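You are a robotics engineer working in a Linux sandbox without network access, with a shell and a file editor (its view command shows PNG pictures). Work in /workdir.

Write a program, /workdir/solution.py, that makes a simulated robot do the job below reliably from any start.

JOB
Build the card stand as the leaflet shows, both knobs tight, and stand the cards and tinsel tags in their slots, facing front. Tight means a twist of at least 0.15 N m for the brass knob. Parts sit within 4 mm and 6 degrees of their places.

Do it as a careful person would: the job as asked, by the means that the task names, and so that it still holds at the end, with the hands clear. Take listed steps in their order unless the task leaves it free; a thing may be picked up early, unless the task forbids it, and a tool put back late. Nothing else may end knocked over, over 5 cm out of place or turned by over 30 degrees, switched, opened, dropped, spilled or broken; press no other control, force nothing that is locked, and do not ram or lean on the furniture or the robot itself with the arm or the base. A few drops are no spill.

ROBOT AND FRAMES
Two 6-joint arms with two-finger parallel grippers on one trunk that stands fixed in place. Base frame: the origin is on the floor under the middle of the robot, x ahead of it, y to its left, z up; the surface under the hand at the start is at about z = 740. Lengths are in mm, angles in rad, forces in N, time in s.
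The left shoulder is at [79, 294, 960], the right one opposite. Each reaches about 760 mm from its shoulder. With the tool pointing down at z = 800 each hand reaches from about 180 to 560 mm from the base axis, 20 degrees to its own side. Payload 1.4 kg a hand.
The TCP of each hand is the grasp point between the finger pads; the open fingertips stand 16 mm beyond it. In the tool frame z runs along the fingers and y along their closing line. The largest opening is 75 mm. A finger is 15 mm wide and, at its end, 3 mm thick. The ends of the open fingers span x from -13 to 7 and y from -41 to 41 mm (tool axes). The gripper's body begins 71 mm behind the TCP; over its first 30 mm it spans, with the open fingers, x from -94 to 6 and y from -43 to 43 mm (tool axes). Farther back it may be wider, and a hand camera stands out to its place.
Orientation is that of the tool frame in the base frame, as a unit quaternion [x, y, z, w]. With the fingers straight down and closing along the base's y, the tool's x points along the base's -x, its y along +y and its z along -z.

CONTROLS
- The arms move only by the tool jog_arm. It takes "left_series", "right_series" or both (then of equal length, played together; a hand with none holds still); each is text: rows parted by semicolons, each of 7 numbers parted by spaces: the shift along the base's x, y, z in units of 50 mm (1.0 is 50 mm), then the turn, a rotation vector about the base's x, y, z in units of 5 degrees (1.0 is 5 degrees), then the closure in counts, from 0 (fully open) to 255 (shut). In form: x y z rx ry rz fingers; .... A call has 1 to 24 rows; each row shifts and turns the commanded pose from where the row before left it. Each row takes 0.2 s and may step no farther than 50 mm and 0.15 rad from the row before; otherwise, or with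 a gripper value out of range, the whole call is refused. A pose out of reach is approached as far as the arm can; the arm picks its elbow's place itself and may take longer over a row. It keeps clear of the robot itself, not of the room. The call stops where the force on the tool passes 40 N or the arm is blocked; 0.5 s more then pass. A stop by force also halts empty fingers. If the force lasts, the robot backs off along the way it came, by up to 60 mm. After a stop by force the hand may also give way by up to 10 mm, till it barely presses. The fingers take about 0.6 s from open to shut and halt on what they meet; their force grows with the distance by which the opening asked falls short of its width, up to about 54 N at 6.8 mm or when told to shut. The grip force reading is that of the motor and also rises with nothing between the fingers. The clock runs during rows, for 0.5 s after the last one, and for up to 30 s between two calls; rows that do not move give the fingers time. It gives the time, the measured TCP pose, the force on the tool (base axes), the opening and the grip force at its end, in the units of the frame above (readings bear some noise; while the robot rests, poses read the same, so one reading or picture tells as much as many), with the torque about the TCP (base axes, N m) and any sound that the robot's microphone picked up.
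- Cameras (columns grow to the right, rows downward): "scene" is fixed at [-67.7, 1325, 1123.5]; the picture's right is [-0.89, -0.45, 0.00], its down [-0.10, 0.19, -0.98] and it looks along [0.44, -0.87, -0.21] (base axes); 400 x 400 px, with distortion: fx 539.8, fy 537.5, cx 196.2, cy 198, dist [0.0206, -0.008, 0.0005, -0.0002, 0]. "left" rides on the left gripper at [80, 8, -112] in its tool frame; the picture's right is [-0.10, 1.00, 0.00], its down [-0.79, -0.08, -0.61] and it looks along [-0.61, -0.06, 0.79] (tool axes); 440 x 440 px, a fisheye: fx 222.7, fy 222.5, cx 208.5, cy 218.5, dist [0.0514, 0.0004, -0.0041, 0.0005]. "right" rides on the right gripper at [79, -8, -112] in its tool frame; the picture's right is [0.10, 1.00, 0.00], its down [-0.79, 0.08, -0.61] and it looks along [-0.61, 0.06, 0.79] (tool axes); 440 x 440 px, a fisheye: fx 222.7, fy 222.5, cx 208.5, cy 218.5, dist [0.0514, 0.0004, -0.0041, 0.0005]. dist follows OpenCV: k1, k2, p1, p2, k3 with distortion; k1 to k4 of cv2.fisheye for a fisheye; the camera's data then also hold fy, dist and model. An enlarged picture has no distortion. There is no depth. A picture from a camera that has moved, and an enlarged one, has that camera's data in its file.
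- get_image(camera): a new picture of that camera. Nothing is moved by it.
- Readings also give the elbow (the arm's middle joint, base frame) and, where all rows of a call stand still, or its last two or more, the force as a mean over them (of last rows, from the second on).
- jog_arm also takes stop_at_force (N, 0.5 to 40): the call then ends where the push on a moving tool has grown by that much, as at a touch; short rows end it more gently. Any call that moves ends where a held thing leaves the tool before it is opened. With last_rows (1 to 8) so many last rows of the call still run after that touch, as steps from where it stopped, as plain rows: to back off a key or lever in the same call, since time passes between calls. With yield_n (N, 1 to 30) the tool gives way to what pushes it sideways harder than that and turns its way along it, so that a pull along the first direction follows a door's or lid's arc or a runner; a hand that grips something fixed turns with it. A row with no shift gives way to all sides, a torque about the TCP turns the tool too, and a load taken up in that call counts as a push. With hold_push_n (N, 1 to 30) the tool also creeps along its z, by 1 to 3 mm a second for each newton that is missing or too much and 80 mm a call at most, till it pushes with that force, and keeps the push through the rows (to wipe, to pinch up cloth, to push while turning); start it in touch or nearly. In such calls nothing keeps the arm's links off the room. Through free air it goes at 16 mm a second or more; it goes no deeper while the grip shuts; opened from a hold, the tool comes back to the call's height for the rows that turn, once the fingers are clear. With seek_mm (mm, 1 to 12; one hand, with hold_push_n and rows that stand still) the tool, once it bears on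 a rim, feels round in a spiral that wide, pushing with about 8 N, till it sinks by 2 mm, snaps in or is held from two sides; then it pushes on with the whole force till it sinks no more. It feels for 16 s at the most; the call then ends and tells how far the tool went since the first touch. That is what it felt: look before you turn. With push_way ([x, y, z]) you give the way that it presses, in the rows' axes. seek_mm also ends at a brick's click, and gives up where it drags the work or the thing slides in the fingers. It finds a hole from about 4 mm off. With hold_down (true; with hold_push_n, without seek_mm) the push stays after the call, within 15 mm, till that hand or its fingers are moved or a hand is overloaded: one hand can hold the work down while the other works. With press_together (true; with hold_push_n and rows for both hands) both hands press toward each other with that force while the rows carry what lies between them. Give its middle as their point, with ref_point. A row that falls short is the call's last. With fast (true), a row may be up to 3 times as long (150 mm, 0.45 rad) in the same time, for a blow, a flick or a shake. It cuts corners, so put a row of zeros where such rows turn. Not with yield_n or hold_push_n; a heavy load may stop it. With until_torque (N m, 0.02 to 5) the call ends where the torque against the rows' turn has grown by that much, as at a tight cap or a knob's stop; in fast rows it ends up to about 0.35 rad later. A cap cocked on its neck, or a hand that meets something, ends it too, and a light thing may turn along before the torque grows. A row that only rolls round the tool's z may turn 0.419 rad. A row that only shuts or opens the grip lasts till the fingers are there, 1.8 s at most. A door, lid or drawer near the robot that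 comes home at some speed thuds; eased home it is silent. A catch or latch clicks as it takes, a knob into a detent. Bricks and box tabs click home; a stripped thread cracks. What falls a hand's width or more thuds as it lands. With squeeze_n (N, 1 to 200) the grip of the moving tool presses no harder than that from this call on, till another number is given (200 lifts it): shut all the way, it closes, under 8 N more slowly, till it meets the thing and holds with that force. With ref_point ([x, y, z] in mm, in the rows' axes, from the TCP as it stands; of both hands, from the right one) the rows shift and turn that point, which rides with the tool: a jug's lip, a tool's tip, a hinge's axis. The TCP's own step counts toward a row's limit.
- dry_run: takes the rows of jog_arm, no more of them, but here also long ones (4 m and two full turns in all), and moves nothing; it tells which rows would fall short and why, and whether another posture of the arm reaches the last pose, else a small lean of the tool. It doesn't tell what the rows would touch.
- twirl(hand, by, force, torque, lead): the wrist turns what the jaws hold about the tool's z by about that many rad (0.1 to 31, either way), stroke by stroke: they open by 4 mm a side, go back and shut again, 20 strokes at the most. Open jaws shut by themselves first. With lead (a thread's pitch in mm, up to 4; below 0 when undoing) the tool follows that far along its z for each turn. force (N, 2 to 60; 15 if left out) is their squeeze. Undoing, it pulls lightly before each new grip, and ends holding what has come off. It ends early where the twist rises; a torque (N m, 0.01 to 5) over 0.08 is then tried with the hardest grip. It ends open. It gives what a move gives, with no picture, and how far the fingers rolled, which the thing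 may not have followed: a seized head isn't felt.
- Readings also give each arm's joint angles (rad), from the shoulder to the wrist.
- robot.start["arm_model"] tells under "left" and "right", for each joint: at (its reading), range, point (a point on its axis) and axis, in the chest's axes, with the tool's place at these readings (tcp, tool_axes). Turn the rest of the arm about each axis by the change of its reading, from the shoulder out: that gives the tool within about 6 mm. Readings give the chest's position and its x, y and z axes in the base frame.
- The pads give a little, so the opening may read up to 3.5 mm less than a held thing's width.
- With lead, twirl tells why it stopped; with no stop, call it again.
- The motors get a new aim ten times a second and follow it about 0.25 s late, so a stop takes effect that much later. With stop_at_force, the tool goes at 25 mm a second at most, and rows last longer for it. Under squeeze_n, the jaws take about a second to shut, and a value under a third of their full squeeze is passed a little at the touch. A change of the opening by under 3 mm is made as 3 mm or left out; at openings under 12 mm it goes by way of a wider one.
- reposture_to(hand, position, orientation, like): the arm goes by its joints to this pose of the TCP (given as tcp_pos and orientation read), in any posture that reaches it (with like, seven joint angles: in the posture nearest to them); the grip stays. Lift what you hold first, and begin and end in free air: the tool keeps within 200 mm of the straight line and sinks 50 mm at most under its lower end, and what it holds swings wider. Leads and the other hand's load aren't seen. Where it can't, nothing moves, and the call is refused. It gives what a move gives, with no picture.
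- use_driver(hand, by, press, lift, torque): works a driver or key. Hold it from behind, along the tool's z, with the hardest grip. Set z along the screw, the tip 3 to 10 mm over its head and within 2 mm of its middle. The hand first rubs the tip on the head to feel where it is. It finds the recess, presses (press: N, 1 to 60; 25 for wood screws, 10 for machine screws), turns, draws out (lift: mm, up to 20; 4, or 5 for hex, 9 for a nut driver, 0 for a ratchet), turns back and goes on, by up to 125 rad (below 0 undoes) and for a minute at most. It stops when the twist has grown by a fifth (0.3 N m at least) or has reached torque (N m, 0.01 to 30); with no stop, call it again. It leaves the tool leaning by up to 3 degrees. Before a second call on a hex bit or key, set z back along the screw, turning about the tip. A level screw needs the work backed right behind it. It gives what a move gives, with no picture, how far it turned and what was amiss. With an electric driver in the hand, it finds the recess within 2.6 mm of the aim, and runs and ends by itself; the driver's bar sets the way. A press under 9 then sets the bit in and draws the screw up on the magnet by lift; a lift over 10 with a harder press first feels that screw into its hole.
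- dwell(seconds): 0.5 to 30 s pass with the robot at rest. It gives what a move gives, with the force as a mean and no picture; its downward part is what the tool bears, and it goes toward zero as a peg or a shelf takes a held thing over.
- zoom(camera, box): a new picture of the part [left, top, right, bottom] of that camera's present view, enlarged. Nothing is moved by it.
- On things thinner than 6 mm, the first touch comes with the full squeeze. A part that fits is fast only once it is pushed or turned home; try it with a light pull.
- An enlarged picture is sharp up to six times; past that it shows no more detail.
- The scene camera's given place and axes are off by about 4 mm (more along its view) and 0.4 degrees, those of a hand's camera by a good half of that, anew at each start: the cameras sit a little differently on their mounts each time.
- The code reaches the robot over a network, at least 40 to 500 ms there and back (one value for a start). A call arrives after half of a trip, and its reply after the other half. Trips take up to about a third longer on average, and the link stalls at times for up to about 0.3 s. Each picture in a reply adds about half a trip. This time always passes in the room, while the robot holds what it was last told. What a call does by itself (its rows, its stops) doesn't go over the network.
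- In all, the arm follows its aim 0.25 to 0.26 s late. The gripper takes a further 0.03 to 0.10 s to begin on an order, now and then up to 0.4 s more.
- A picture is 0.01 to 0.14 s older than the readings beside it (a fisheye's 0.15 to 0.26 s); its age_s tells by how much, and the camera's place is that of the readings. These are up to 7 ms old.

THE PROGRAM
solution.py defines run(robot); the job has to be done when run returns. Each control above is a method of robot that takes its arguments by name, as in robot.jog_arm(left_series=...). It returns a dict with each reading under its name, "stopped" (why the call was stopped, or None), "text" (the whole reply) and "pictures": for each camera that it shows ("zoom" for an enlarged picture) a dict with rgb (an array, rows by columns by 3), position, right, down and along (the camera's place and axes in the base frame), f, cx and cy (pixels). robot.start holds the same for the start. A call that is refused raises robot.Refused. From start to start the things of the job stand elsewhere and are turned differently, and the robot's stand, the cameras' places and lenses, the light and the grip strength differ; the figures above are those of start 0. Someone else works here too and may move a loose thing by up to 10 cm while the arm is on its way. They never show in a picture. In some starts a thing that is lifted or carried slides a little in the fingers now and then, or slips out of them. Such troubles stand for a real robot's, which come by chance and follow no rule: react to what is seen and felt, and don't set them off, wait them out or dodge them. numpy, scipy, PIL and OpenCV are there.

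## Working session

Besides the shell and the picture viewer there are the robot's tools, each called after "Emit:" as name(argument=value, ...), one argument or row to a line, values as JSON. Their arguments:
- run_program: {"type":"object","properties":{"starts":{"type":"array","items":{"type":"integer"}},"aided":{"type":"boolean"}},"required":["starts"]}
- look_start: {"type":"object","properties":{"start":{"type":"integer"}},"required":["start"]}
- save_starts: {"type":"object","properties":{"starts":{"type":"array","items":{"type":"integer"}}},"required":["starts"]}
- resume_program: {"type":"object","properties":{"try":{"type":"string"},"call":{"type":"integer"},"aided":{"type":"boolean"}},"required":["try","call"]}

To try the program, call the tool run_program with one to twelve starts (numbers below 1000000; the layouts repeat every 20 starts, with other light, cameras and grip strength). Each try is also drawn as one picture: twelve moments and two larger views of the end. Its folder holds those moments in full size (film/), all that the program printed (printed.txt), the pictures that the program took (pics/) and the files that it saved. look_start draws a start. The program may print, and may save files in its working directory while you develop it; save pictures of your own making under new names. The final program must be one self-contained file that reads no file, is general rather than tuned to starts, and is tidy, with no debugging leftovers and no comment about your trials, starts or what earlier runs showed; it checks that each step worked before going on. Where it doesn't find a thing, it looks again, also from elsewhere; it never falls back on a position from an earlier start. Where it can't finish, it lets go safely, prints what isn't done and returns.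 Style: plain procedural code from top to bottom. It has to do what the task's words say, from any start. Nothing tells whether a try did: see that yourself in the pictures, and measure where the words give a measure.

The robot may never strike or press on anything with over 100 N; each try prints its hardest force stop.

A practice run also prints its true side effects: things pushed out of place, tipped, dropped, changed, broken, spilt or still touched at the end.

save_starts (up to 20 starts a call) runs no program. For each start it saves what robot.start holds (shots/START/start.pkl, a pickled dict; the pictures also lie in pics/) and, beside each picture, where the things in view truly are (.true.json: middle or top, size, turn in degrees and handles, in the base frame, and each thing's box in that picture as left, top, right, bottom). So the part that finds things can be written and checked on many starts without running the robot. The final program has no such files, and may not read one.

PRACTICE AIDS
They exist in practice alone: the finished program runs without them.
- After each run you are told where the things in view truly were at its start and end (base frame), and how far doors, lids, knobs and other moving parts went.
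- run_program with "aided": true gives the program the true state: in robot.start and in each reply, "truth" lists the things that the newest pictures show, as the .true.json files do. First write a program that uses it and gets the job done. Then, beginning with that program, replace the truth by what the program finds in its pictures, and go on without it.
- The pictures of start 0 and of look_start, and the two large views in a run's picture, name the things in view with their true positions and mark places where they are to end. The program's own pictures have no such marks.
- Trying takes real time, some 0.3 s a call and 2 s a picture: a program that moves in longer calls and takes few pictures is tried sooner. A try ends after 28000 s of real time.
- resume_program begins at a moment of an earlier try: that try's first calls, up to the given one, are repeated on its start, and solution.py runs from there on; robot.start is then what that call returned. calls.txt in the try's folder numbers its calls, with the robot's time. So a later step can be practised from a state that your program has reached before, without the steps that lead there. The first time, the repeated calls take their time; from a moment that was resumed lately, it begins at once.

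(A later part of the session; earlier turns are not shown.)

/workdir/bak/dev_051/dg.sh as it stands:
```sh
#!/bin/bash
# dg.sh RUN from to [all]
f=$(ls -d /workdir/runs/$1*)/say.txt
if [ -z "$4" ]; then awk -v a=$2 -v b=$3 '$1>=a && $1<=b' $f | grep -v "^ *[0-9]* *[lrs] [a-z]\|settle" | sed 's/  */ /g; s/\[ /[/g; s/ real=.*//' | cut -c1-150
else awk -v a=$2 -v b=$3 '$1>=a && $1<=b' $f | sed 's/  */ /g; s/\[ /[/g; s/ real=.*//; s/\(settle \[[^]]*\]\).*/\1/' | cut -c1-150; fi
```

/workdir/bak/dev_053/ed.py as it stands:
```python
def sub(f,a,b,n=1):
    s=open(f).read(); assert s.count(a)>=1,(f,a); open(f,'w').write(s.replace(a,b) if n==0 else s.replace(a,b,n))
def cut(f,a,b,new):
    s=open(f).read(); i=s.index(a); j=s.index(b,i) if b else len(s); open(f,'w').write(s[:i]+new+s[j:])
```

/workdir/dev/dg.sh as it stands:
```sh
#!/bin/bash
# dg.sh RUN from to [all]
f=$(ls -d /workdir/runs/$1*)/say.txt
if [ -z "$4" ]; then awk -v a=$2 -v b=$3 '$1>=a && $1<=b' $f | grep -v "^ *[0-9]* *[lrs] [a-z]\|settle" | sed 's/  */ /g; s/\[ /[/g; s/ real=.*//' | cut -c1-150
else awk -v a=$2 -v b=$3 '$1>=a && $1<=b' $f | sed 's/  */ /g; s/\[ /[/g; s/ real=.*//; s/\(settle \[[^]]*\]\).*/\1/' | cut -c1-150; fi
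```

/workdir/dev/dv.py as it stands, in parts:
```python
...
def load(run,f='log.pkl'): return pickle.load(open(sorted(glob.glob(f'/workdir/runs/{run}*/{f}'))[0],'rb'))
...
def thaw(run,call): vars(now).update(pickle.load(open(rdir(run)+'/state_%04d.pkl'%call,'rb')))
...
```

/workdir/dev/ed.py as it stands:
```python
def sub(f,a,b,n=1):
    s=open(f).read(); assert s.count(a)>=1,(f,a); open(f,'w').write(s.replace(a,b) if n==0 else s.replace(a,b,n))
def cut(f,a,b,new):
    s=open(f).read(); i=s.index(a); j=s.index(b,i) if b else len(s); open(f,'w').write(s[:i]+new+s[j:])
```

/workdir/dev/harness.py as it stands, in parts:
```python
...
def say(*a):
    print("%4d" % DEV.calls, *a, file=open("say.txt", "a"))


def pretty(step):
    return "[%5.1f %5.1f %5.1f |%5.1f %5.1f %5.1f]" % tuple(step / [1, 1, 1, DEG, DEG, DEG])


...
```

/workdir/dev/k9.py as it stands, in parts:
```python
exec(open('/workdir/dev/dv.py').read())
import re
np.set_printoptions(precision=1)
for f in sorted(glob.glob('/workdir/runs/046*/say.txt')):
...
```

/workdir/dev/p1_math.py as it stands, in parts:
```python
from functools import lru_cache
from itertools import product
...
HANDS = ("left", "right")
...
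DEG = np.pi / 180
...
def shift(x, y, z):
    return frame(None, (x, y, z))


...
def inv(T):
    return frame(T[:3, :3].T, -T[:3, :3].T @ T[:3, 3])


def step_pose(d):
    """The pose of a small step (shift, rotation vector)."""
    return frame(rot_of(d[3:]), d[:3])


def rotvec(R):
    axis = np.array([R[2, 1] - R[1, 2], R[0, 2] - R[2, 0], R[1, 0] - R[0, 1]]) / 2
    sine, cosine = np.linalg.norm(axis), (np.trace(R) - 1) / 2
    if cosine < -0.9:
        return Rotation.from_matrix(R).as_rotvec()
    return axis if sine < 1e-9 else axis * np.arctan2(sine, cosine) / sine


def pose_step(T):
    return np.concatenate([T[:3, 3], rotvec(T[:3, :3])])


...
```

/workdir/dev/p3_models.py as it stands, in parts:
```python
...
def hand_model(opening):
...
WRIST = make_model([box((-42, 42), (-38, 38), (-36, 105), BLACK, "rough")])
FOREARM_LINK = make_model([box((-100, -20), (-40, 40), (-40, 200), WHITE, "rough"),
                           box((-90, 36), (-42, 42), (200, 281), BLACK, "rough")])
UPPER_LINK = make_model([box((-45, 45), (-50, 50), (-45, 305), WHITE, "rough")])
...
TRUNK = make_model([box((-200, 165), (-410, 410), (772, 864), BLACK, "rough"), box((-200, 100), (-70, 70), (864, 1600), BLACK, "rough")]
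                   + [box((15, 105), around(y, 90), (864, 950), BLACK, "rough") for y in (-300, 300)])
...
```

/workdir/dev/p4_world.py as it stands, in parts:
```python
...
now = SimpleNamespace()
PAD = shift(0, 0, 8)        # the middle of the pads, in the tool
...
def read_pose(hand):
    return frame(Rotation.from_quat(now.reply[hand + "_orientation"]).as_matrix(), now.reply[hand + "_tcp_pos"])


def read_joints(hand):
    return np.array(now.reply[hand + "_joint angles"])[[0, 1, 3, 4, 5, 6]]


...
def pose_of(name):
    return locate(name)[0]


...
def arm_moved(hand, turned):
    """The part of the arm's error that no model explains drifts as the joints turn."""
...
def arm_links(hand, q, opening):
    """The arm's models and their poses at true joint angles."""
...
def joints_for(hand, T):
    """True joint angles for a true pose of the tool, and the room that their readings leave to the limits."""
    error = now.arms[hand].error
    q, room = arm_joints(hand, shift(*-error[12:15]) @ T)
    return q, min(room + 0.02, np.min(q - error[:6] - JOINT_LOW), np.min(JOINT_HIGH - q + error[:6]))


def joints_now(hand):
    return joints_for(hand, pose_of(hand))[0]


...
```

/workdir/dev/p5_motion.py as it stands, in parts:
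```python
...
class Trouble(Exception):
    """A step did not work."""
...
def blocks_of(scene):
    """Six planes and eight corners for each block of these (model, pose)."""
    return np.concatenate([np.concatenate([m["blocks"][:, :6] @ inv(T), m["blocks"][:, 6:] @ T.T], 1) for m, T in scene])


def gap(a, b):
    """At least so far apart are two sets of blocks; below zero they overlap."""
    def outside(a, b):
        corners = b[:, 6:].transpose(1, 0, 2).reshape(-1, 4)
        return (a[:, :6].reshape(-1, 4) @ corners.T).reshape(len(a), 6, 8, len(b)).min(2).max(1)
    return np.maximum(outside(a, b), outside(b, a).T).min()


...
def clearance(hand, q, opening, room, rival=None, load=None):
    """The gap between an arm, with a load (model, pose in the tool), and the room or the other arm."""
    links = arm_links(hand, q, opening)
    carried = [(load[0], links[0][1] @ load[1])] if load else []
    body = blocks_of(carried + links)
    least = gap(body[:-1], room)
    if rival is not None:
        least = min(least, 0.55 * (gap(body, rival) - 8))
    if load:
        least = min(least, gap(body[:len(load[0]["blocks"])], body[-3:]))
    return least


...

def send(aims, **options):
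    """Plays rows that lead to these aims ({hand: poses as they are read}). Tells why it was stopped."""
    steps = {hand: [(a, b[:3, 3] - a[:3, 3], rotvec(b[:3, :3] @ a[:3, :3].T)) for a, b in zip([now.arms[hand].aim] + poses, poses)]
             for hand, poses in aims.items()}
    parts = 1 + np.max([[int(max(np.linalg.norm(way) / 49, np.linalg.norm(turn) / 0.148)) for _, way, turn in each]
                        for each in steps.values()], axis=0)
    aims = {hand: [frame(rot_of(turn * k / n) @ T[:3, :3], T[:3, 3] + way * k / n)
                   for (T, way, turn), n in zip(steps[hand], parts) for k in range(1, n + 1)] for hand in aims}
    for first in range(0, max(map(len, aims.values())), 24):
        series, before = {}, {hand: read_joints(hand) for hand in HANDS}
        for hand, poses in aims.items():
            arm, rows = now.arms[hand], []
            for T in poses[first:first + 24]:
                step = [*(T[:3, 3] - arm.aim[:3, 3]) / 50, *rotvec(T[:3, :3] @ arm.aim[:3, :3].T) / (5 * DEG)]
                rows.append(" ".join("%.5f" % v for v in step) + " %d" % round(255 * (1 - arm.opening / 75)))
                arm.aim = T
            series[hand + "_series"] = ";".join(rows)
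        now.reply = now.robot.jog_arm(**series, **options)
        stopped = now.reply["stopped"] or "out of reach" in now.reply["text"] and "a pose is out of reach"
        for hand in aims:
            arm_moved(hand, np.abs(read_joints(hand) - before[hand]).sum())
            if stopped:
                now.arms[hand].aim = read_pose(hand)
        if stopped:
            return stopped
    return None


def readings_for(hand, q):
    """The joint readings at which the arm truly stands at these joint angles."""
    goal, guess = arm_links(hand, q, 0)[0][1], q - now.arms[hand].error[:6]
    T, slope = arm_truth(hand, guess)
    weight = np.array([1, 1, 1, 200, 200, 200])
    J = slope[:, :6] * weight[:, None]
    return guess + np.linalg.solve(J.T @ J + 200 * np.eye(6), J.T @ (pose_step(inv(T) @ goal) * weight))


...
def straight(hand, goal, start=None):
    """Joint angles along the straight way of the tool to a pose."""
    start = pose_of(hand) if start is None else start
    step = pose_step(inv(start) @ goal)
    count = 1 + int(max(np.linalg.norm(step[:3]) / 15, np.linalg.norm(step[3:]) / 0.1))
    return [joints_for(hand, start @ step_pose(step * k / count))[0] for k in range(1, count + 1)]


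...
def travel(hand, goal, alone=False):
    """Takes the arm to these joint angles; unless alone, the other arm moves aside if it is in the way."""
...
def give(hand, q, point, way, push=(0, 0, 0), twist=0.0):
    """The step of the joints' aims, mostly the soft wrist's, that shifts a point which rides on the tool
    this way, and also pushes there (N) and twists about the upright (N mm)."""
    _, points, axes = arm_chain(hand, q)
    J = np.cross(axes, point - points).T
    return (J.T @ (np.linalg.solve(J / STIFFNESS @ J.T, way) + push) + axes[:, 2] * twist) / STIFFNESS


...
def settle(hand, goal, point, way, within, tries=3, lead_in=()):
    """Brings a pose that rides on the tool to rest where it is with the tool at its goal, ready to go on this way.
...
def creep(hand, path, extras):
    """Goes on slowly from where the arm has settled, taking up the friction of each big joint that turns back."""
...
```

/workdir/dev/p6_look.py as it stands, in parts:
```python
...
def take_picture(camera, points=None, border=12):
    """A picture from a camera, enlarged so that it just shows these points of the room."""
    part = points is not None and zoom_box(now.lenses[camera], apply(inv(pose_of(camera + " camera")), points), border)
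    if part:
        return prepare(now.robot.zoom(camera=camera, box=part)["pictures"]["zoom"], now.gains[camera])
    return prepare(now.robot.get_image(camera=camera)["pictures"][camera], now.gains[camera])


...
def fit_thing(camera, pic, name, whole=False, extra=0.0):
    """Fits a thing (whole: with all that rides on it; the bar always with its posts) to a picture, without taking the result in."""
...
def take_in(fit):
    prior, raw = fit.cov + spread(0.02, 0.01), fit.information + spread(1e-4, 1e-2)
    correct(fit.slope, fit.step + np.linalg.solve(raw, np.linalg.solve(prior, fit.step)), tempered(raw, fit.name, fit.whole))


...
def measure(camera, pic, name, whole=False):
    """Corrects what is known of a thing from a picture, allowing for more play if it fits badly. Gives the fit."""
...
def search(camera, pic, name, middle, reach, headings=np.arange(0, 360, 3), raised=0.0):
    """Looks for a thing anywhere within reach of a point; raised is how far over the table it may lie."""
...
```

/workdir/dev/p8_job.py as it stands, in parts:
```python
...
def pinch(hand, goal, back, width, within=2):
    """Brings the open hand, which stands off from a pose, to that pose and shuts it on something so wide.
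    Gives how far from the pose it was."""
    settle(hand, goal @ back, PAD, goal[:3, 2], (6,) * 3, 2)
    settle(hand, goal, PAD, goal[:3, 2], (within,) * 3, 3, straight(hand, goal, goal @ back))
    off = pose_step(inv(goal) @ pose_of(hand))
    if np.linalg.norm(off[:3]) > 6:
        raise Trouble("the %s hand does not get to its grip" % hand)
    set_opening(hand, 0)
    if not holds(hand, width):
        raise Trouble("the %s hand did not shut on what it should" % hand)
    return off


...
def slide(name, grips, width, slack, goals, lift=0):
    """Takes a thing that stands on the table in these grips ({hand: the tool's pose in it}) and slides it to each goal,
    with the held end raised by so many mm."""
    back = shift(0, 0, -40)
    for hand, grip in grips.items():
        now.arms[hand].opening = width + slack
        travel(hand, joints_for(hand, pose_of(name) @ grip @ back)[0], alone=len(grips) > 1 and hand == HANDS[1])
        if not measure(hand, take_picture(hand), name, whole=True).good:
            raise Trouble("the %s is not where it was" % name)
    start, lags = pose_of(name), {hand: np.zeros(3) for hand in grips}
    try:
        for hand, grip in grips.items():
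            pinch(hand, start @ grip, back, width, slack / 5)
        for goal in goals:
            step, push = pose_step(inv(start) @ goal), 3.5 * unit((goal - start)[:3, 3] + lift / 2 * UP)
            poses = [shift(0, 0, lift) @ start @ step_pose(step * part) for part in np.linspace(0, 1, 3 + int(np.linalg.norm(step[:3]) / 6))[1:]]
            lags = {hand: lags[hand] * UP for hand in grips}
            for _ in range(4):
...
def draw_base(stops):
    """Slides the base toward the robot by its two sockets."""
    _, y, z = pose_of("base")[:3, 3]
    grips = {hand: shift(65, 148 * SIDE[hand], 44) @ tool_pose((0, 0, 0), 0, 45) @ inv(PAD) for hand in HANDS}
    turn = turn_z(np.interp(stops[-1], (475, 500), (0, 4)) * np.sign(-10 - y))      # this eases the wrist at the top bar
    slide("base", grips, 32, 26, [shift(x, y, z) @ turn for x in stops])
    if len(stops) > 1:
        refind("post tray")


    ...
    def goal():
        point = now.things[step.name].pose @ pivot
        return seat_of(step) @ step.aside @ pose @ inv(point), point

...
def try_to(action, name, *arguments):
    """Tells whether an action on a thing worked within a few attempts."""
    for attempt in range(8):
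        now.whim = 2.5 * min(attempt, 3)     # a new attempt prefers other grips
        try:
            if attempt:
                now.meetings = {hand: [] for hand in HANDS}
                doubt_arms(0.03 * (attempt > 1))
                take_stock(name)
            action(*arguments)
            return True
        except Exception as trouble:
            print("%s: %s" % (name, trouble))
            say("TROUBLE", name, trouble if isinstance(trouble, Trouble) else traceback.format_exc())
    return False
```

```bash
cd /workdir/dev && python3 - <<'E'
from ed import *
sub('p1_math.py','from functools import lru_cache','import re\nfrom functools import lru_cache')
cut('p5_motion.py','        series, before = {}, {hand','def readings_for','''        series, before = {}, {hand: read_joints(hand) for hand in HANDS}
        ways = {hand: [now.arms[hand].aim] + poses[first:first + 24] for hand, poses in aims.items()}
        for hand, poses in ways.items():
            steps = [[*(b - a)[:3, 3] / 50, *rotvec(b[:3, :3] @ a[:3, :3].T) / (5 * DEG)] for a, b in zip(poses, poses[1:])]
            closure = " %d" % round(255 * (1 - now.arms[hand].opening / 75))
            series[hand + "_series"] = ";".join(" ".join("%.5f" % v for v in step) + closure for step in steps)
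        now.reply = now.robot.jog_arm(**series, **options)
        for hand, poses in ways.items():
            arm_moved(hand, np.abs(read_joints(hand) - before[hand]).sum())
            now.arms[hand].aim = read_pose(hand) if now.reply["stopped"] else aim_reached(poses)
        if now.reply["stopped"] or "out of reach" in now.reply["text"]:
            return now.reply["stopped"] or "a pose is out of reach"
    return None


''')
sub('p5_motion.py','def send(aims','''def aim_reached(poses):
    """The aim after rows through these poses: the last one, or else part way along the row that fell short."""
    short = re.search(r"out of reach.*?row (\\d+).*?short by ([\\d.]+) mm and ([\\d.]+) rad", now.reply["text"])
    if not short:
        return poses[-1]
    start, end = poses[int(short[1]) - 1:][:2]
    step = pose_step(inv(start) @ end)
    part = 1 - (float(short[2]) + 200 * float(short[3])) / (np.linalg.norm(step[:3]) + 200 * np.linalg.norm(step[3:]) + 0.1)
    return start @ step_pose(step * max(part, 0))


def send(aims''')
sub('p8_job.py','''    settle(hand, goal, PAD, goal[:3, 2], (within,) * 3, 3, straight(hand, goal, goal @ back))
    off =''','''    if now.arms[hand].opening > width + 8:
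        settle(hand, goal, PAD, goal[:3, 2], (within,) * 3, 3, straight(hand, goal, goal @ back))
    else:                                    # the fingers have little room, and feel to and fro for it
        settle(hand, goal @ shift(0, 0, -16), PAD, goal[:3, 2], (1, 1, 2), 3, straight(hand, goal @ shift(0, 0, -16), goal @ back))
        path = [joints_for(hand, goal @ shift(0, 0, -z))[0] for z in np.interp(range(24), (0, 19, 23), (14, 4, 0))]
        creep(hand, path, [give(hand, q, goal[:3, 3], 5.5 * np.sin(k * np.pi / 3) * (k < 21) * goal[:3, 1]) for k, q in enumerate(path)])
    off =''')
sub('p8_job.py','''        if not measure(hand, take_picture(hand), name, whole=True).good:
            raise Trouble("the %s is not where it was" % name)
''','''        fit = fit_thing(hand, take_picture(hand), name, whole=True)
        say("   close look", fit.matched, pretty(fit.step))
        if not fit.good or fit.matched < 0.6:
            raise Trouble("the %s is not where it was" % name)
        take_in(fit)
''')
sub('p8_job.py','''    slide("base", grips''','''    for hand, grip in grips.items():         # a look from farther off keeps the close one from being misread
        travel(hand, joints_for(hand, pose_of("base") @ grip @ shift(0, 0, -130 - 10 * now.whim))[0])
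        measure(hand, take_picture(hand), "base", whole=True)
    slide("base", grips''')
E
./dg.sh 053_start129 170 225; python3 - <<'E'
import pickle
L=pickle.load(open('/workdir/runs/053_start129/log.pkl','rb'))
for c,n,kw,r in L:
    if 178<=c<=215 and n=='jog_arm' and 'left_series' in kw: print(c,len(kw['left_series'].split(';')),r['left_tcp_pos'],r['left_width'],'OUT' if 'reach' in r['text'] else '')
E
```

```text
 171 glide [0.4 0.6 2.9 | 0.4 -0.1 0.0] [2.1 3.7] [0.1, 0.5, 0.2]
 172 glide [0.5 -0.1 0.6 | 0.3 -0.2 -0.1] [-0.1 1.2] [1.8, -0.8, 1.3]
 173 glide [0.6 0.1 0.1 | 0.1 -0.2 0.1] [-0.1 0.4] [1.1, 0.4, 2.8]
 175 seated? blue rail [0.4 0.2 0.3 | 0.2 -0.3 0.1] [-0. 0.7]
 179 seated? blue rail [0.9 0.1 0.3 | -0.0 -0.8 -0.1] [0.3 0.2]
 179 == do_step post 0 t=425
 181 TROUBLE post 0 a pose is out of reach
 181 refind base
 183 refind post 0
 186 == do_step post 0 t=448
 188 close_on left post 0 pad [0. 7. 80.] z [0. -1. 0.3]
 193 TROUBLE post 0 a pose is out of reach
 193 refind base
 194 refind post 0
 196 == do_step post 0 t=466
 198 TROUBLE post 0 a pose is out of reach
 198 refind base
 199 refind post 0
 202 == do_step post 0 t=485
 203 TROUBLE post 0 a pose is out of reach
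 203 refind base
 204 refind post 0
 205 TROUBLE post 0 a pose is out of reach
 205 refind base
 206 refind post 0
 208 == do_step post 0 t=498
 211 close_on right post 0 pad [0. 9. 150.] z [0. -1. -0.]
 216 glide [0.4 0.3 30.5 | -0.2 -0.1 0.1] [15.4 29.1] [0.6, -0.4, -1.9]
 216 hand_over right
 220 close_on left post 0 pad [0. 0. 80.] z [0. 0.5 -0.9]
178 5 [453.9, 112.2, 899.2] 33.7 
180 24 [225.7, 175.2, 814.4] 33.7 
181 3 [207.6, 187.6, 804.9] 33.7 OUT
184 24 [258.1, 222.1, 880.7] 33.7 
185 2 [258.9, 220.6, 882.9] 33.7 
187 8 [209.5, 180.7, 806.3] 33.7 
189 10 [208.9, 180.9, 805.0] 33.7 
190 14 [209.1, 180.9, 804.8] 33.7 OUT
191 1 [209.0, 180.9, 804.8] 33.7 OUT
192 1 [209.0, 180.9, 804.7] 33.7 
193 5 [209.0, 180.9, 804.7] 33.7 OUT
195 10 [241.5, 220.2, 819.1] 33.7 
197 24 [217.5, 182.3, 827.8] 33.7 
198 4 [208.4, 186.2, 812.1] 33.7 OUT
200 24 [281.2, 216.8, 933.5] 33.7 
201 3 [227.7, 249.4, 901.0] 33.7 
203 24 [231.1, 237.4, 936.1] 33.7 OUT
205 17 [231.0, 237.4, 936.0] 33.7 OUT
207 7 [173.5, 129.2, 912.6] 33.7 
209 11 [271.6, 446.4, 1004.3] 33.7 
```

```bash
cd /workdir/dev && python3 - <<'E'
exec(open('dv.py').read())
import re
for run in sorted(glob.glob('/workdir/runs/046_*')+glob.glob('/workdir/runs/053_*')):
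    L=pickle.load(open(run+'/log.pkl','rb')); st=sorted(int(f[-8:-4]) for f in glob.glob(run+'/state_*'))
    for c,n,kw,r in L:
        m=re.search(r"(\w+) hand out of reach.*body",r.get('text',''))
        if m:
            h=m[1]; thaw(run.split('/')[-1],max(s for s in st if s<=c)); now.reply=r
            tr=blocks_of([(TRUNK,np.eye(4))]); w=r[h+'_width']
            true=blocks_of(arm_links(h,joints_now(h),w)[:3]); err=(pose_of(h)-read_pose(h))[:3,3]
            now.arms[h].error[:]=0
            links=arm_links(h,read_joints(h),w)[:3]; rd=blocks_of(links)
            g=np.array([[gap(b[None],t[None]) for t in tr] for b in rd]); i,j=np.unravel_index(g.argmin(),g.shape)
            print(run[-3:],c,h[0],'true %.0f read %.0f'%(gap(true,tr),g.min()),'block',i,j,err.round(0))
E
sed -n '/^def cheapest/,/^def direct_pick/p' p7_grips.py
```

```text
109 451 l true 4 read -6 block 3 1 [ 9. 14. -3.]
109 452 l true 4 read -7 block 3 1 [ 9. 14. -3.]
119 112 r true 30 read 32 block 3 2 [-2. -4. -7.]
124 725 r true 54 read 48 block 5 0 [8. 1. 0.]
124 728 r true 45 read 38 block 5 0 [8. 1. 0.]
124 729 r true 32 read 25 block 5 0 [ 8.  1. -0.]
124 730 r true 32 read 25 block 5 0 [ 8.  1. -0.]
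124 731 r true 35 read 25 block 5 0 [11.  1.  0.]
124 1166 r true 34 read 29 block 6 2 [11.  5.  3.]
124 1173 r true 29 read 26 block 7 0 [10.  5.  3.]
124 1180 r true 41 read 40 block 3 2 [10.  4.  3.]
124 1185 r true 38 read 35 block 0 2 [10.  4.  3.]
124 1186 r true 39 read 35 block 0 2 [10.  4.  3.]
124 1189 r true 35 read 35 block 3 2 [10.  4.  3.]
124 1337 r true 57 read 57 block 3 2 [10.  5.  4.]
124 1394 r true 46 read 46 block 7 0 [9. 6. 1.]
129 181 l true 3 read -3 block 0 0 [ 2.  0. -1.]
129 190 l true 3 read -3 block 6 0 [ 1.  8. -2.]
129 191 l true 2 read -3 block 6 0 [ 1.  8. -2.]
129 193 l true 2 read -4 block 6 0 [ 1.  8. -2.]
129 198 l true 2 read -4 block 0 0 [ 2. -0. -1.]
129 203 l true 32 read 26 block 3 3 [-1. -3. -2.]
129 205 l true 32 read 26 block 3 3 [-1. -3. -2.]
def cheapest(choices, room, slacks, count):
    found = []
    for option in choices:
        if len(found) >= count:
            break
        if full_cost(option, room, slacks) < np.inf:
            found.append(option)
    return sorted(found, key=lambda option: option.full)


def present_grip(hand):
    """The grip in which a hand holds its part."""
    thing, width = now.things[now.arms[hand].held], now.arms[hand].width
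    return make_grip(thing.kind, inv(thing.pose), width, EDGE_COST * (width > 30))


# ---------------------------------------------------------------- passing a part from hand to hand

def crowding(held, grip):
    """What speaks against taking a part in one grip from a hand that holds it in another."""
    holder = blocks_of([(hand_model(round(held.width + 16)), held.pose)])
    apart = min(gap(holder, blocks_of([(hand_model(round(grip.width + 20)), grip.pose @ back)])) for back in (np.eye(4), grip.back))
    return 0.25 * max(0, 20 - apart) if apart > (6 if held.number < 0 else 10) else np.inf


def meeting_place(hand, held, grip, kind):
    """Joint angles at which this hand can pass a part from one grip to the other hand's, or None."""
    taker, room, load = other(hand), fixtures(), (MODELS[kind], inv(held.pose))
    between = inv(held.pose) @ grip.pose
    starts = joints_now(hand), joints_now(taker)

    def rate(T):
        (own, own_margin), (q, margin) = joints_for(hand, T), joints_for(taker, T @ between)
        margin = min(margin, own_margin)
        if margin > 0.12:
            margin = min(margin, joints_for(taker, T @ between @ grip.back)[1], joints_for(hand, T @ held.back)[1])
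        way = np.linalg.norm((own - starts[0]) * LEVERS) + np.linalg.norm((q - starts[1]) * LEVERS)
        return way / 800 + 10 * max(0, 0.45 - margin) + np.linalg.norm(T[:3, 3] - (380, -40, 1020)) / 200, margin, T, own, q

    found = [rate(T) for T in now.meetings[hand]]
    for _ in range(300):
        toward, pitch = -SIDE[hand] * now.rng.uniform(-20, 110), now.rng.uniform(0, 110)
        found.append(rate(tool_pose(now.rng.uniform((280, -250, 900), (500, 150, 1150)), toward + now.rng.uniform(-120, 120), pitch, toward)))
    for size in (1.0, 0.5):
        found.sort(key=lambda f: f[0])
        if found[0][1] < -0.3 * size:
            return None
        found += [rate(f[2] @ step_pose(now.rng.normal(size=6) * np.repeat((50, 0.3), 3) * size)) for f in found[:25] * 6]
    searches = 0
    for _, _, T, own, q in sorted((f for f in found if f[1] > 0.12), key=lambda f: f[0])[:80]:
        mine, its = arm_links(hand, own, held.width), arm_links(taker, q, grip.width + 20)
        behind, away = joints_for(taker, T @ between @ grip.back)[0], joints_for(hand, T @ held.back)[0]
        if (min(gap(blocks_of(mine[1:]), blocks_of(its)), gap(blocks_of(mine), blocks_of(its[1:]))) > 15
                and clearance(hand, own, held.width, room, None, load) > 25 and clearance(taker, q, 50, room) > 25
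                and clearance(taker, behind, 50, room) > 20):
            part, searches = [(load[0], T @ load[1])], searches + 1
            if all(find_path(arm, park_joints(arm), (16,), start, blocks_of(links + part)) is not None
                   for arm, start, links in ((taker, behind, mine), (hand, away, its))):
                now.meetings[hand] = now.meetings[hand][-20:] + [T]
                return own
            if searches == 3:
                break
    return None


def plan_passing(kind, starts, places, best):
    """The cheapest way from one of these holds to one of these places by one or two handovers, if it costs less
    than best: (cost, the hold to start from, the other hand's grip, where they meet)."""
    def turned(grip):
        return [SimpleNamespace(**dict(vars(grip), pose=twin @ grip.pose)) for twin in twins(kind)]

    ways = [(start.full + place.full + HANDOVER_COST, start, place.grip, None)
            for start, place in product(starts, places) if start.hand != place.hand]
    ways += [(start.full + place.full + 2 * HANDOVER_COST + middle.cost + now.rng.random(), start, middle, place.grip)
             for start, place in product(starts[:6], places[:8]) if start.hand == place.hand for middle in grips_of(kind)]
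    tried = 0
    for cost, start, first, last in sorted(ways, key=lambda way: way[0]):
        if cost >= best[0] - 0.5 or tried > (60 if best[0] == np.inf else 12):
            break
        for grip, after in product(turned(first), turned(last) if last else [None]):
            total = cost + crowding(start.grip, grip)
            if after and total < best[0]:
                total += crowding(grip, after)
            if total < best[0] - 0.5:
                tried += 1
                meeting = meeting_place(start.hand, start.grip, grip, kind)
                if meeting is not None and (not after or meeting_place(other(start.hand), grip, after, kind) is not None):
                    best = total, start, grip, meeting
    return best


def direct_pick(picks, places, room):
```

```bash
cd /workdir/dev && python3 - <<'E'
exec(open('dv.py').read())
import re
ok=[]
for run in sorted(glob.glob('/workdir/runs/046_*')+glob.glob('/workdir/runs/053_*')):
    L=pickle.load(open(run+'/log.pkl','rb')); st=sorted(int(f[-8:-4]) for f in glob.glob(run+'/state_*')); thaw(run.split('/')[-1],st[0])
    for h in HANDS: now.arms[h].error[:]=0
    for c,n,kw,r in L:
        if n!='jog_arm': continue
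        m=re.search(r"(\w+) hand out of reach.*body",r.get('text','')); now.reply=r
        for h in HANDS:
            if h+'_series' not in kw: continue
            q=read_joints(h)
            if q[2]<2.0: continue
            links=arm_links(h,q,r[h+'_width']); hb=blocks_of(links[:1]); up=blocks_of(links[3:])
            g=[gap(b[None],up) for b in hb]
            if m: print(run[-3:],c,h[0],'gap %.0f'%min(g),np.argmin(g),q.round(2))
            else: ok.append((round(min(g)),run[-3:],c,int(np.argmin(g))))
print(sorted(ok)[:25])
E
sed -n '/^def full_cost/,/^def cheapest/p' p7_grips.py; sed -n '/^def options/,/^def full_cost/p' p7_grips.py
```

```text
119 112 r gap -11 3 [ 1.08 -0.92  2.46  0.86  1.94  0.45]
124 725 r gap 105 3 [-0.22  0.24  2.56  0.36  1.56  1.32]
124 728 r gap 98 3 [-0.22  0.23  2.57  0.38  1.56  1.31]
124 729 r gap 85 6 [-0.22  0.22  2.58  0.44  1.56  1.3 ]
124 730 r gap 85 6 [-0.22  0.22  2.58  0.44  1.56  1.3 ]
124 731 r gap 85 6 [-0.22  0.22  2.58  0.44  1.56  1.3 ]
124 1166 r gap -20 3 [ 0.33 -0.68  2.51  1.15  1.56  0.44]
124 1173 r gap -17 3 [ 0.33 -0.35  2.4   1.02  1.4  -0.26]
124 1180 r gap -14 3 [-0.02 -0.36  2.43  0.94  1.52  0.26]
124 1185 r gap -34 3 [ 0.21 -0.47  2.44  1.2   1.56 -0.32]
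124 1186 r gap -34 3 [ 0.21 -0.47  2.44  1.19  1.56 -0.32]
124 1189 r gap -6 3 [ 0.01 -0.27  2.4   0.93  1.64  0.26]
124 1337 r gap -20 3 [ 0.38 -0.68  2.42  1.05  1.55  0.32]
124 1394 r gap -11 3 [ 0.36 -0.41  2.35  1.11  1.62 -0.07]
129 181 l gap 37 0 [ 0.18 -0.13  2.82  0.38  1.31  1.63]
129 190 l gap 43 3 [ 0.66 -0.15  2.71  0.37  1.34 -0.95]
129 191 l gap 43 3 [ 0.66 -0.15  2.71  0.37  1.34 -0.95]
129 193 l gap 43 3 [ 0.66 -0.14  2.71  0.37  1.34 -0.95]
129 198 l gap 37 0 [ 0.13 -0.15  2.82  0.38  1.25  1.5 ]
129 203 l gap -9 3 [-0.03 -0.48  2.4   0.95  1.07 -0.32]
129 205 l gap -9 3 [-0.03 -0.48  2.4   0.95  1.07 -0.32]
[(-15, '124', 1176, 3), (-10, '124', 1384, 3), (-10, '124', 1389, 3), (-8, '124', 1342, 3), (-7, '124', 1382, 3), (-7, '124', 1385, 3), (-7, '124', 1386, 3), (-7, '124', 1387, 3), (-7, '124', 1388, 3), (-6, '124', 1358, 3), (-6, '124', 1363, 3), (-3, '124', 1346, 3), (-3, '124', 1351, 3), (-2, '124', 1359, 3), (-2, '124', 1360, 3), (-2, '124', 1361, 3), (-2, '124', 1362, 3), (-1, '124', 1347, 3), (-1, '124', 1399, 3), (0, '124', 1348, 3), (0, '124', 1349, 3), (0, '124', 1350, 3), (0, '124', 1356, 3), (1, '124', 1199, 3), (3, '124', 1169, 3)]
def full_cost(option, room, slacks):
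    """An option's cost with its nearness to other things, with the jaws wider than the part by the best of some slacks."""
    if option.full is None:
        option.full = np.inf
        for slack in slacks:
            least, opening = 10.0, option.grip.width + slack
            for T in option.poses + [option.tool @ shift(0, 0, -20)]:
                if least > 1 - option.leeway:
                    least = min(least, clearance(option.hand, joints_for(option.hand, T)[0], opening, room))
            cost = option.cost + 0.06 * ((10 - least) ** 2 + (10 - slack / 2) ** 2)
            if least > 1 - option.leeway and cost < option.full:
                option.full, option.opening = cost, opening
            if least > 8:
                break
    return option.full


def cheapest(choices, room, slacks, count):
def options(kind, pose, rise, grips, hands=HANDS, swings=(), askew=0, leeway=0):
    """The ways in which an arm can reach a part at a pose, lift it, back off from it and swing it about its axis;
    cheapest first. A hand that stands askew about that axis rolls the part as it shuts."""
    found = []
    for grip, twin, hand in product(grips, twins(kind), hands):
        tool = pose @ turn_z(askew) @ twin @ grip.pose
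        if tool[2, 2] > 0.2:
            continue
        poses = [tool, tool @ grip.back, shift(0, 0, rise) @ tool] + [pose @ turn_z(a) @ twin @ grip.pose for a in swings]
        margin, least = 1.0, 0.06 - 0.015 * leeway
        for T in poses:
            margin = min(margin, joints_for(hand, T)[1]) if margin > least else margin
        if margin > least:
            cost = grip.cost + 14 * max(0, 0.25 - margin) + 35 * max(0, 0.13 - margin) + 1.5 * (1 + tool[2, 2]) + abs(askew) / 4
            cost += now.whim * now.rng.random()
            found.append(SimpleNamespace(cost=cost, hand=hand, grip=grip, twin=twin, tool=tool, poses=poses, askew=askew,
                                         leeway=leeway, full=None))
    return sorted(found, key=lambda option: option.cost)


def full_cost(option, room, slacks):
```

```bash
cd /workdir/dev && python3 - <<'E'
exec(open('dv.py').read())
import re
tr=blocks_of([(TRUNK,np.eye(4))])
for run in sorted(glob.glob('/workdir/runs/046_*')+glob.glob('/workdir/runs/053_*')):
    L=pickle.load(open(run+'/log.pkl','rb')); st=sorted(int(f[-8:-4]) for f in glob.glob(run+'/state_*')); out=[]
    by={c:r for c,n,kw,r in L}
    for l in open(run+'/say.txt'):
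        m=re.match(r' *(\d+) +close_on (\w+) (.*?) pad',l)
        if m:
            c,h=int(m[1]),m[2]; thaw(run.split('/')[-1],max(s for s in st if s<=c))
            for k in range(c+1,c+8):
                if k in by and h+'_width' in by[k] and by[k][h+'_width']<by[c+1][h+'_width']-4: break
            now.reply=by[k-1]
            g=gap(blocks_of(arm_links(h,joints_now(h),now.reply[h+'_width'])[:3]),tr)
            if g<14: out.append((c,h[0],m[3],round(g)))
    if out: print(run[-3:],out)
E
grep -n "HANDOVER_COST\b.*=" p7_grips.py
```

```text
108 [(969, 'l', 'tag 0', 13)]
5:HANDOVER_COST, EDGE_COST, PICK_SLACKS = 7.0, 25.0, (20, 14, 10)Traceback (most recent call last):
  File "<stdin>", line 14, in <module>
  File "/workdir/dev/p4_world.py", line 181, in joints_now
    return joints_for(hand, pose_of(hand))[0]
                            ~~~~~~~^^^^^^
  File "/workdir/dev/p4_world.py", line 78, in pose_of
    return locate(name)[0]
           ~~~~~~^^^^^^
  File "/workdir/dev/p4_world.py", line 67, in locate
    q = read_joints(name)
  File "/workdir/dev/p4_world.py", line 29, in read_joints
    return np.array(now.reply[hand + "_joint angles"])[[0, 1, 3, 4, 5, 6]]
                    ~~~~~~~~~^^^^^^^^^^^^^^^^^^^^^^^^
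KeyError: 'left_joint angles'
```

```bash
cd /workdir/dev && python3 - <<'E'
exec(open('dv.py').read())
import re
tr=blocks_of([(TRUNK,np.eye(4))])
for run in sorted(glob.glob('/workdir/runs/046_*')+glob.glob('/workdir/runs/053_*')):
    L=pickle.load(open(run+'/log.pkl','rb')); st=sorted(int(f[-8:-4]) for f in glob.glob(run+'/state_*')); out=[]
    J=[(c,r) for c,n,kw,r in L if n=='jog_arm']
    for l in open(run+'/say.txt'):
        m=re.match(r' *(\d+) +close_on (\w+) (.*?) pad',l)
        if m:
            c,h=int(m[1]),m[2]; thaw(run.split('/')[-1],max(s for s in st if s<=c))
            nx=[r for k,r in J if c<k<c+9]
            k=next((i for i,r in enumerate(nx) if r[h+'_width']<nx[0][h+'_width']-4),1)
            now.reply=nx[k-1]
            g=gap(blocks_of(arm_links(h,joints_now(h),now.reply[h+'_width'])[:3]),tr)
            if g<14: out.append((c,h[0],m[3],round(g)))
    if out: print(run[-3:],out)
E
```

```text
108 [(969, 'l', 'tag 0', 13)]
109 [(164, 'r', 'post 0', 5), (450, 'l', 'knob 1', 4), (769, 'l', 'tag 0', 4)]
110 [(886, 'l', 'tag 0', 8), (964, 'l', 'tag 1', 12)]
111 [(1016, 'l', 'tag 0', 6), (1031, 'l', 'tag 0', 10)]
112 [(990, 'l', 'tag 0', 8), (1067, 'l', 'tag 1', 12)]
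113 [(154, 'r', 'post 0', 5), (170, 'r', 'post 0', 6), (439, 'r', 'knob 1', 11), (769, 'l', 'tag 0', 6), (856, 'l', 'tag 1', 14)]
114 [(883, 'r', 'tag 0', 12), (967, 'l', 'tag 1', 9)]
115 [(493, 'r', 'knob 1', 7)]
116 [(831, 'l', 'tag 0', 9), (910, 'l', 'tag 1', 14)]
117 [(892, 'r', 'tag 0', 9), (978, 'l', 'tag 1', 10)]
118 [(14, 'r', 'side 0', 12), (169, 'r', 'post 0', 6), (785, 'l', 'tag 0', 4)]
119 [(198, 'r', 'post 0', 3), (475, 'l', 'knob 1', 8), (821, 'l', 'tag 1', 5), (837, 'l', 'tag 1', 7)]
120 [(761, 'l', 'tag 0', 10)]
121 [(804, 'r', 'tag 0', 10), (886, 'l', 'tag 1', 8)]
123 [(1114, 'l', 'tag 0', 1)]
124 [(1203, 'l', 'tag 0', 3), (1402, 'r', 'tag 2', 0)]
125 [(156, 'r', 'post 0', 2), (241, 'l', 'bar', 14), (402, 'l', 'knob 1', 2), (706, 'l', 'tag 0', 6), (797, 'l', 'tag 1', 8)]
126 [(959, 'l', 'tag 0', 9)]
127 [(803, 'l', 'tag 0', 2), (874, 'l', 'tag 1', 9)]
128 [(930, 'l', 'tag 0', 10)]
129 [(188, 'l', 'post 0', 2), (211, 'r', 'post 0', 6), (468, 'r', 'knob 1', 2), (817, 'l', 'tag 0', 2)]
130 [(896, 'l', 'tag 0', 6), (974, 'l', 'tag 1', 12)]
131 [(810, 'l', 'tag 0', 8)]
```

```bash
cd /workdir/dev && python3 - <<'E'
from ed import *
sub('p5_motion.py','''    least = gap(body[:-1], room)
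''','''    least = gap(body[:-1], room)
    if q[2] > 2.1:                           # the folded arm brings the camera near to the upper arm
        least = min(least, gap(body[-4 - len(links[0][0]["blocks"]):-4], body[-1:]))
''')
sub('p8_job.py','''    for attempt in range(8):
        now.whim''','''    for attempt in range(10):
        now.whim''')
E
python3 - <<'E'
exec(open('/workdir/dev/dv.py').read())
print(len(WRIST['blocks']),len(FOREARM_LINK['blocks']),len(UPPER_LINK['blocks']),len(hand_model(40)['blocks']))
E
grep -n "seated? red rail\|TROUBLE\|== do_step tag 6" ../runs/053_start131/say.txt | cut -c1-110 | tail -14; ./dg.sh 053_start123 600 700 | grep -v "circle\|glide" | head -60
```

```text
1 2 1 10
139: 123    seated? red rail [  0.0   0.4   0.4 |  0.2  -0.1   0.0] [0.1 0.8]
143: 127    seated? red rail [  0.0   0.7  -0.2 |  0.1  -0.4   0.1] [-0.4 -0. ]
340: 266    seated? red rail [ -0.4   0.5  -0.1 |  0.1  -0.4   0.3] [-0.3  0.1]
663: 659 TROUBLE rack the right hand does not get to its grip
1048: 981 == do_step tag 6 t=2199 real=3586 pics=258 cpu=121
1091:1013    seated? red rail [ -1.9  -0.4   3.4 | -1.3   6.4  -0.7] [6.1 0.6]
1100:1025 TROUBLE base the red rail had to be pressed down
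1111:1034    seated? red rail [ -1.2   0.8   3.9 | -1.3   6.6  -0.6] [6.6 1.3]
1118:1044 TROUBLE base the red rail had to be pressed down
1130:1053    seated? red rail [ -2.0   0.8   2.4 | -1.7   7.8  -0.5] [ 5.9 -1.1]
1137:1063 TROUBLE base the red rail had to be pressed down
1146:1069    seated? red rail [  0.1   0.9  -0.2 | -0.1  -0.3   0.0] [-0.1 -0.4]
1211:1091 == do_step tag 6 t=2429 real=3987 pics=298 cpu=158
 609 gap l [-2.1 -0.7 4.2] 0.5 ['m1.00 w13', 'm0.96 w18'] [5.2]
 610 gap r [-0.5 0. 5.5] -0.2 ['m0.00 w0', 'm0.78 w42'] [5.2]
 626 gap l [2.1 1.6 7.5] 0.5 ['m0.00 w14', 'm0.28 w21'] []
 627 gap r [2.1 0.1 -0.7] -0.2 ['m0.55 w3', 'm0.28 w40'] []
 645 gap l [-2.3 -1.3 2.2] 0.4 ['m1.00 w10', 'm0.97 w18'] [3.4]
 646 gap r [-1.3 -0.8 1.2] -0.2 ['m0.84 w3', 'm0.77 w42'] [3.4]
 662 gap l [-2.1 -0.9 1.5] 0.4 ['m1.00 w11', 'm0.92 w18'] [2.5]
 663 gap r [-1.2 -0.2 0.1] -0.2 ['m0.89 w3', 'm0.77 w41'] [2.5]
 679 gap l [-2.2 -1. 0.7] 0.4 ['m0.91 w11', 'm0.89 w18'] [1.8]
 680 gap r [-1.3 0.3 -0. ] -0.2 ['m1.00 w3', 'm0.77 w40'] [1.8]
 696 gap l [-2.1 -1. 0.8] 0.4 ['m1.00 w10', 'm0.85 w18'] [1.8]
 697 gap r [-1.3 0.1 -0.1] -0.2 ['m0.90 w4', 'm0.77 w41'] [1.8]
```

```bash
cd /workdir/dev && python3 - <<'E'
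from ed import *
sub('p5_motion.py','''gap(body[-4 - len(links[0][0]["blocks"]):-4], body[-1:])''','''gap(blocks_of(links[:1]), body[-1:])''')
E
./dg.sh 053_start123 330 585 | grep -v "circle\|glide\| gap " | head -50; echo; grep -n "TROUBLE" ../runs/053_start126/say.txt | cut -c1-80
```

```text
 332 second look 0.8664719138811703 15.877950698581342
 332 == do_step knob 0 t=713
 332 refind knob 0
 333 TROUBLE knob 0 no grip on the knob 0
 333 refind base
 335 refind knob 0
 336 == do_step knob 0 t=718
 336 refind knob 0
 340 close_on right knob 0 pad [0. 0. 14.5] z [0. 1. -0.]
 344 set_down right
 350 refind knob 0
 356 TROUBLE knob 0 the knob 0 is not where it was
 356 refind base
 358 refind knob 0
 359 == do_step knob 0 t=778
 359 refind knob 0
 363 close_on left knob 0 pad [0. 0. 14.5] z [0. -0. -1.]
 367 set_down left
 372 refind knob 0
 376 close_on left knob 0 pad [0. 0. 14.5] z [0. -1. 0.]
 385 doubt 0.7936115033215949
 385 doubt 0.7936115033215949
 432 doubt 0.7051735568715597
 432 doubt 0.7051735568715597
 479 doubt 0.9192455438718078
 480 doubt 0.8913871645957395
 525 TROUBLE knob 0 the knob 0 does not catch the thread
 525 refind base
 527 == do_step knob 0 t=1092
 531 doubt 0.5954902067145506
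 531 doubt 0.5954902067145506
 548 == tighten knob 0 t=1122
 548 range 35 -70 [1. 0.2 -0. ]
 554 aim 0.9453180584424384 [0.6 -0.9]

459: 341 TROUBLE bar the bar does not go in
676: 550 TROUBLE knob 0 stopped in row 5 (left hand): the held thing left the to
888: 829 TROUBLE rack the right hand does not get to its grip
```

```bash
cd /workdir/dev && ./dg.sh 053_start123 376 412 all | cut -c1-125 | head -50; echo ...; ./dg.sh 053_start123 527 548 all | cut -c1-125 | head -34; sed -n '/^def let_sway/,/^def insert/p' p8_job.py
```

```text
 376 l knob 0 m0.78 w23.7 c0.60 [-3.3 1.7 -1.4 | -1.1 5.8 -0.2] 
 376 close_on left knob 0 pad [0. 0. 14.5] z [0. -1. 0.]
 377 settle [-0.3 -1.1 -1.2 | 0.0 -0.1 -0.2]
 378 settle [-0.2 -0.2 0.2 | 0.2 0.0 0.1]
 380 glide [2.8 -2.6 32.1 | -0.2 -0.3 -0.1] [20.1 44.5] [0.2, 1.0, -1.8]
 384 l bar m0.88 w18.7 c0.86 [-0.1 1.9 -1.5 | 0.3 0.8 0.5] 
 384 l knob 0 m1.00 w16.3 c0.30 [0.8 0.5 1.6 | 0.0 -0.2 0.0] 
 385 r bar m0.77 w54.0 c0.77 [-0.5 2.7 1.2 | 0.0 -0.8 -0.1] 
 385 r knob 0 m0.85 w 6.9 c0.64 [-0.9 -0.3 -0.2 | -0.2 0.4 0.0] 
 385 doubt 0.7936115033215949
 385 doubt 0.7936115033215949
 386 settle [0.5 0.5 3.8 | -0.2 -0.6 0.0]
 387 settle [0.6 0.1 2.1 | -0.1 -0.4 -0.1]
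 388 l bar m0.81 w21.0 c0.75 [-0.6 -2.8 1.0 | -0.2 0.1 -0.1] 
 388 l knob 0 m0.97 w15.2 c0.25 [0.3 0.1 0.2 | -0.0 -0.0 -0.0] 
 389 r bar m0.76 w53.3 c0.75 [0.2 1.0 -0.5 | 0.1 -0.1 0.1] 
 389 r knob 0 m0.80 w 5.0 c0.79 [0.1 0.3 0.1 | -0.3 0.8 -0.0] 
 390 settle [0.0 -0.6 -1.0 | 0.0 0.1 -0.1]
 391 glide [0.5 0.5 7.9 | -0.1 -0.4 0.2] [7.9 7.9] [0.4, -0.1, 0.8]
 392 glide [0.6 -1.5 8.0 | -0.2 -0.6 -0.3] [8.1 8. ] [0.0, 0.5, 2.2]
 393 circle -90 [-1.4 0.9 7.4] ang -90.1 j6 0.01 0.02 24.1 
 394 circle -90 [0. 2.2 9.8] ang -90.1 j6 -0.03 0.02 24.1 
 395 gap l [-1.9 1.2 9.2] 0.5 ['m0.88 w15', 'm0.84 w37'] [10.3]
 396 gap r [-1.4 -3.4 10.2] -0.2 ['m0.97 w11', 'm0.82 w54'] [10.3 9.4]
 397 circle -90 [0.6 2.4 13.5] ang -90.0 j6 -0.03 0.0 24.1 
 398 gap l [-1.2 2.4 12.7] 0.5 ['m0.86 w15', 'm0.85 w37'] [14.3]
 399 gap r [-0.5 0.6 13.3] -0.2 ['m0.96 w12', 'm0.83 w54'] [14.3 13.4]
 401 circle 0 [2. -1.4 28.9] ang -0.7 j6 -0.02 -0.07 24.1 
 402 settle [0.5 -0.3 0.4 | 0.0 -0.1 0.0]
 403 l bar m0.86 w21.0 c0.75 [-0.6 -2.6 0.4 | -0.1 0.4 -0.1] 
 403 l knob 0 m0.98 w15.7 c0.28 [0.1 0.1 0.0 | 0.1 -0.1 -0.0] 
 404 r bar m0.72 w53.1 c0.75 [0.7 0.7 -0.5 | 0.1 -0.3 0.2] 
 404 r knob 0 m0.84 w 5.2 c0.78 [-0.1 0.1 0.1 | -0.3 0.7 -0.0] 
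 405 settle [1.0 -0.0 0.6 | -0.2 -0.1 0.1]
 406 settle [-0.3 -0.1 -0.6 | 0.0 0.2 0.1]
 407 glide [-0.2 0.7 8.2 | 0.0 -0.3 -0.1] [8.2 8.2] [0.0, -0.3, 1.3]
 408 glide [-0.6 -1.8 7.8 | -0.2 -0.6 0.0] [7.8 7.7] [-0.1, 1.2, 2.8]
 409 circle -90 [-1.3 1.5 7.4] ang -90.1 j6 -0.01 0.04 24.1 
 410 circle -90 [0.3 2.2 9.5] ang -89.9 j6 -0.04 -0.01 24.1 
 411 gap l [-2.2 -1.3 8.9] 0.5 ['m0.86 w14', 'm0.84 w37'] [8.8]
 412 gap r [-1.3 -1. 9.2] -0.2 ['m0.97 w12', 'm0.79 w52'] [8.8 8.9]
...
 527 r base m0.81 w209.6 c0.63 [-0.6 -3.2 0.9 | -0.4 -0.2 -0.3] 
 527 == do_step knob 0 t=1092
 530 l bar m0.84 w20.6 c0.80 [2.7 4.9 1.9 | -0.2 -0.3 0.8] 
 530 l knob 0 m0.98 w15.6 c0.28 [0.1 0.0 -0.0 | 0.0 -0.2 0.0] 
 531 r bar m0.77 w52.5 c0.86 [1.8 -0.9 -0.9 | 0.3 -0.7 -0.2] 
 531 r knob 0 m1.00 w 9.3 c0.58 [1.6 -0.2 0.3 | 0.5 -2.2 -0.1] 
 531 doubt 0.5954902067145506
 531 doubt 0.5954902067145506
 532 settle [0.3 -0.6 1.1 | -0.0 -0.4 0.0]
 533 l bar m0.84 w22.1 c0.82 [-0.2 -1.7 -1.1 | -0.0 0.2 -0.2] 
 533 l knob 0 m0.98 w15.5 c0.33 [-0.4 -0.0 -0.1 | -0.1 0.6 0.0] 
 534 r bar m0.76 w52.2 c0.90 [0.6 0.3 -0.4 | 0.3 -0.1 0.1] 
 534 r knob 0 m0.96 w10.0 c0.56 [1.2 0.1 0.6 | 0.1 -0.3 -0.1] 
 535 settle [-0.4 -0.4 -0.9 | 0.0 0.1 0.2]
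 536 glide [-0.3 -0.3 6.3 | 0.1 0.3 -0.0] [6.2 6.3] [-0.5, 1.0, 3.2]
 537 circle -70 [2.9 4.2 4. ] ang -68.6 j6 -0.06 0.08 23.7 
 538 circle -70 [3.9 4.3 6.6] ang -68.7 j6 -0.04 0.06 23.7 
 539 gap l [-0.7 1.2 6.4] 0.5 ['m0.92 w11', 'm0.91 w37'] [7.1]
 540 gap r [-0.8 6.3 6.9] -0.2 ['m0.97 w12', 'm0.76 w52'] [7.1 8. ]
 541 circle -70 [5.1 4.6 8.4] ang -68.9 j6 -0.04 0.07 23.7 
 542 gap l [-0.7 1.4 6.3] 0.5 ['m0.84 w12', 'm0.89 w37'] [7.1]
 543 gap r [0.9 3. 3.6] -0.2 ['m0.97 w12', 'm0.79 w51'] [7.1 4.2]
 544 circle -70 [4.3 4.1 7.4] ang -69.3 j6 -0.07 0.08 23.7 
 547 circle 0 [3. -1.4 14.3] ang -0.3 j6 0.01 -0.07 43.7 
 548 == tighten knob 0 t=1122
 548 range 35 -70 [1. 0.2 -0. ]
def let_sway(step):
    """The sides and posts have play in the base, so they and the bar may have moved at any touch."""
    for name, _ in step.supports:
        if now.things[name].kind in SWAY:
            loosen(name, SWAY[now.things[name].kind])


def spiral(k):
    """The k-th of some small shifts that spread evenly round the origin."""
    return turn_z(137.5 * k) @ shift(0.55 * np.sqrt(k), 0, 0) @ turn_z(-137.5 * k)


def insert(hand, step):
```

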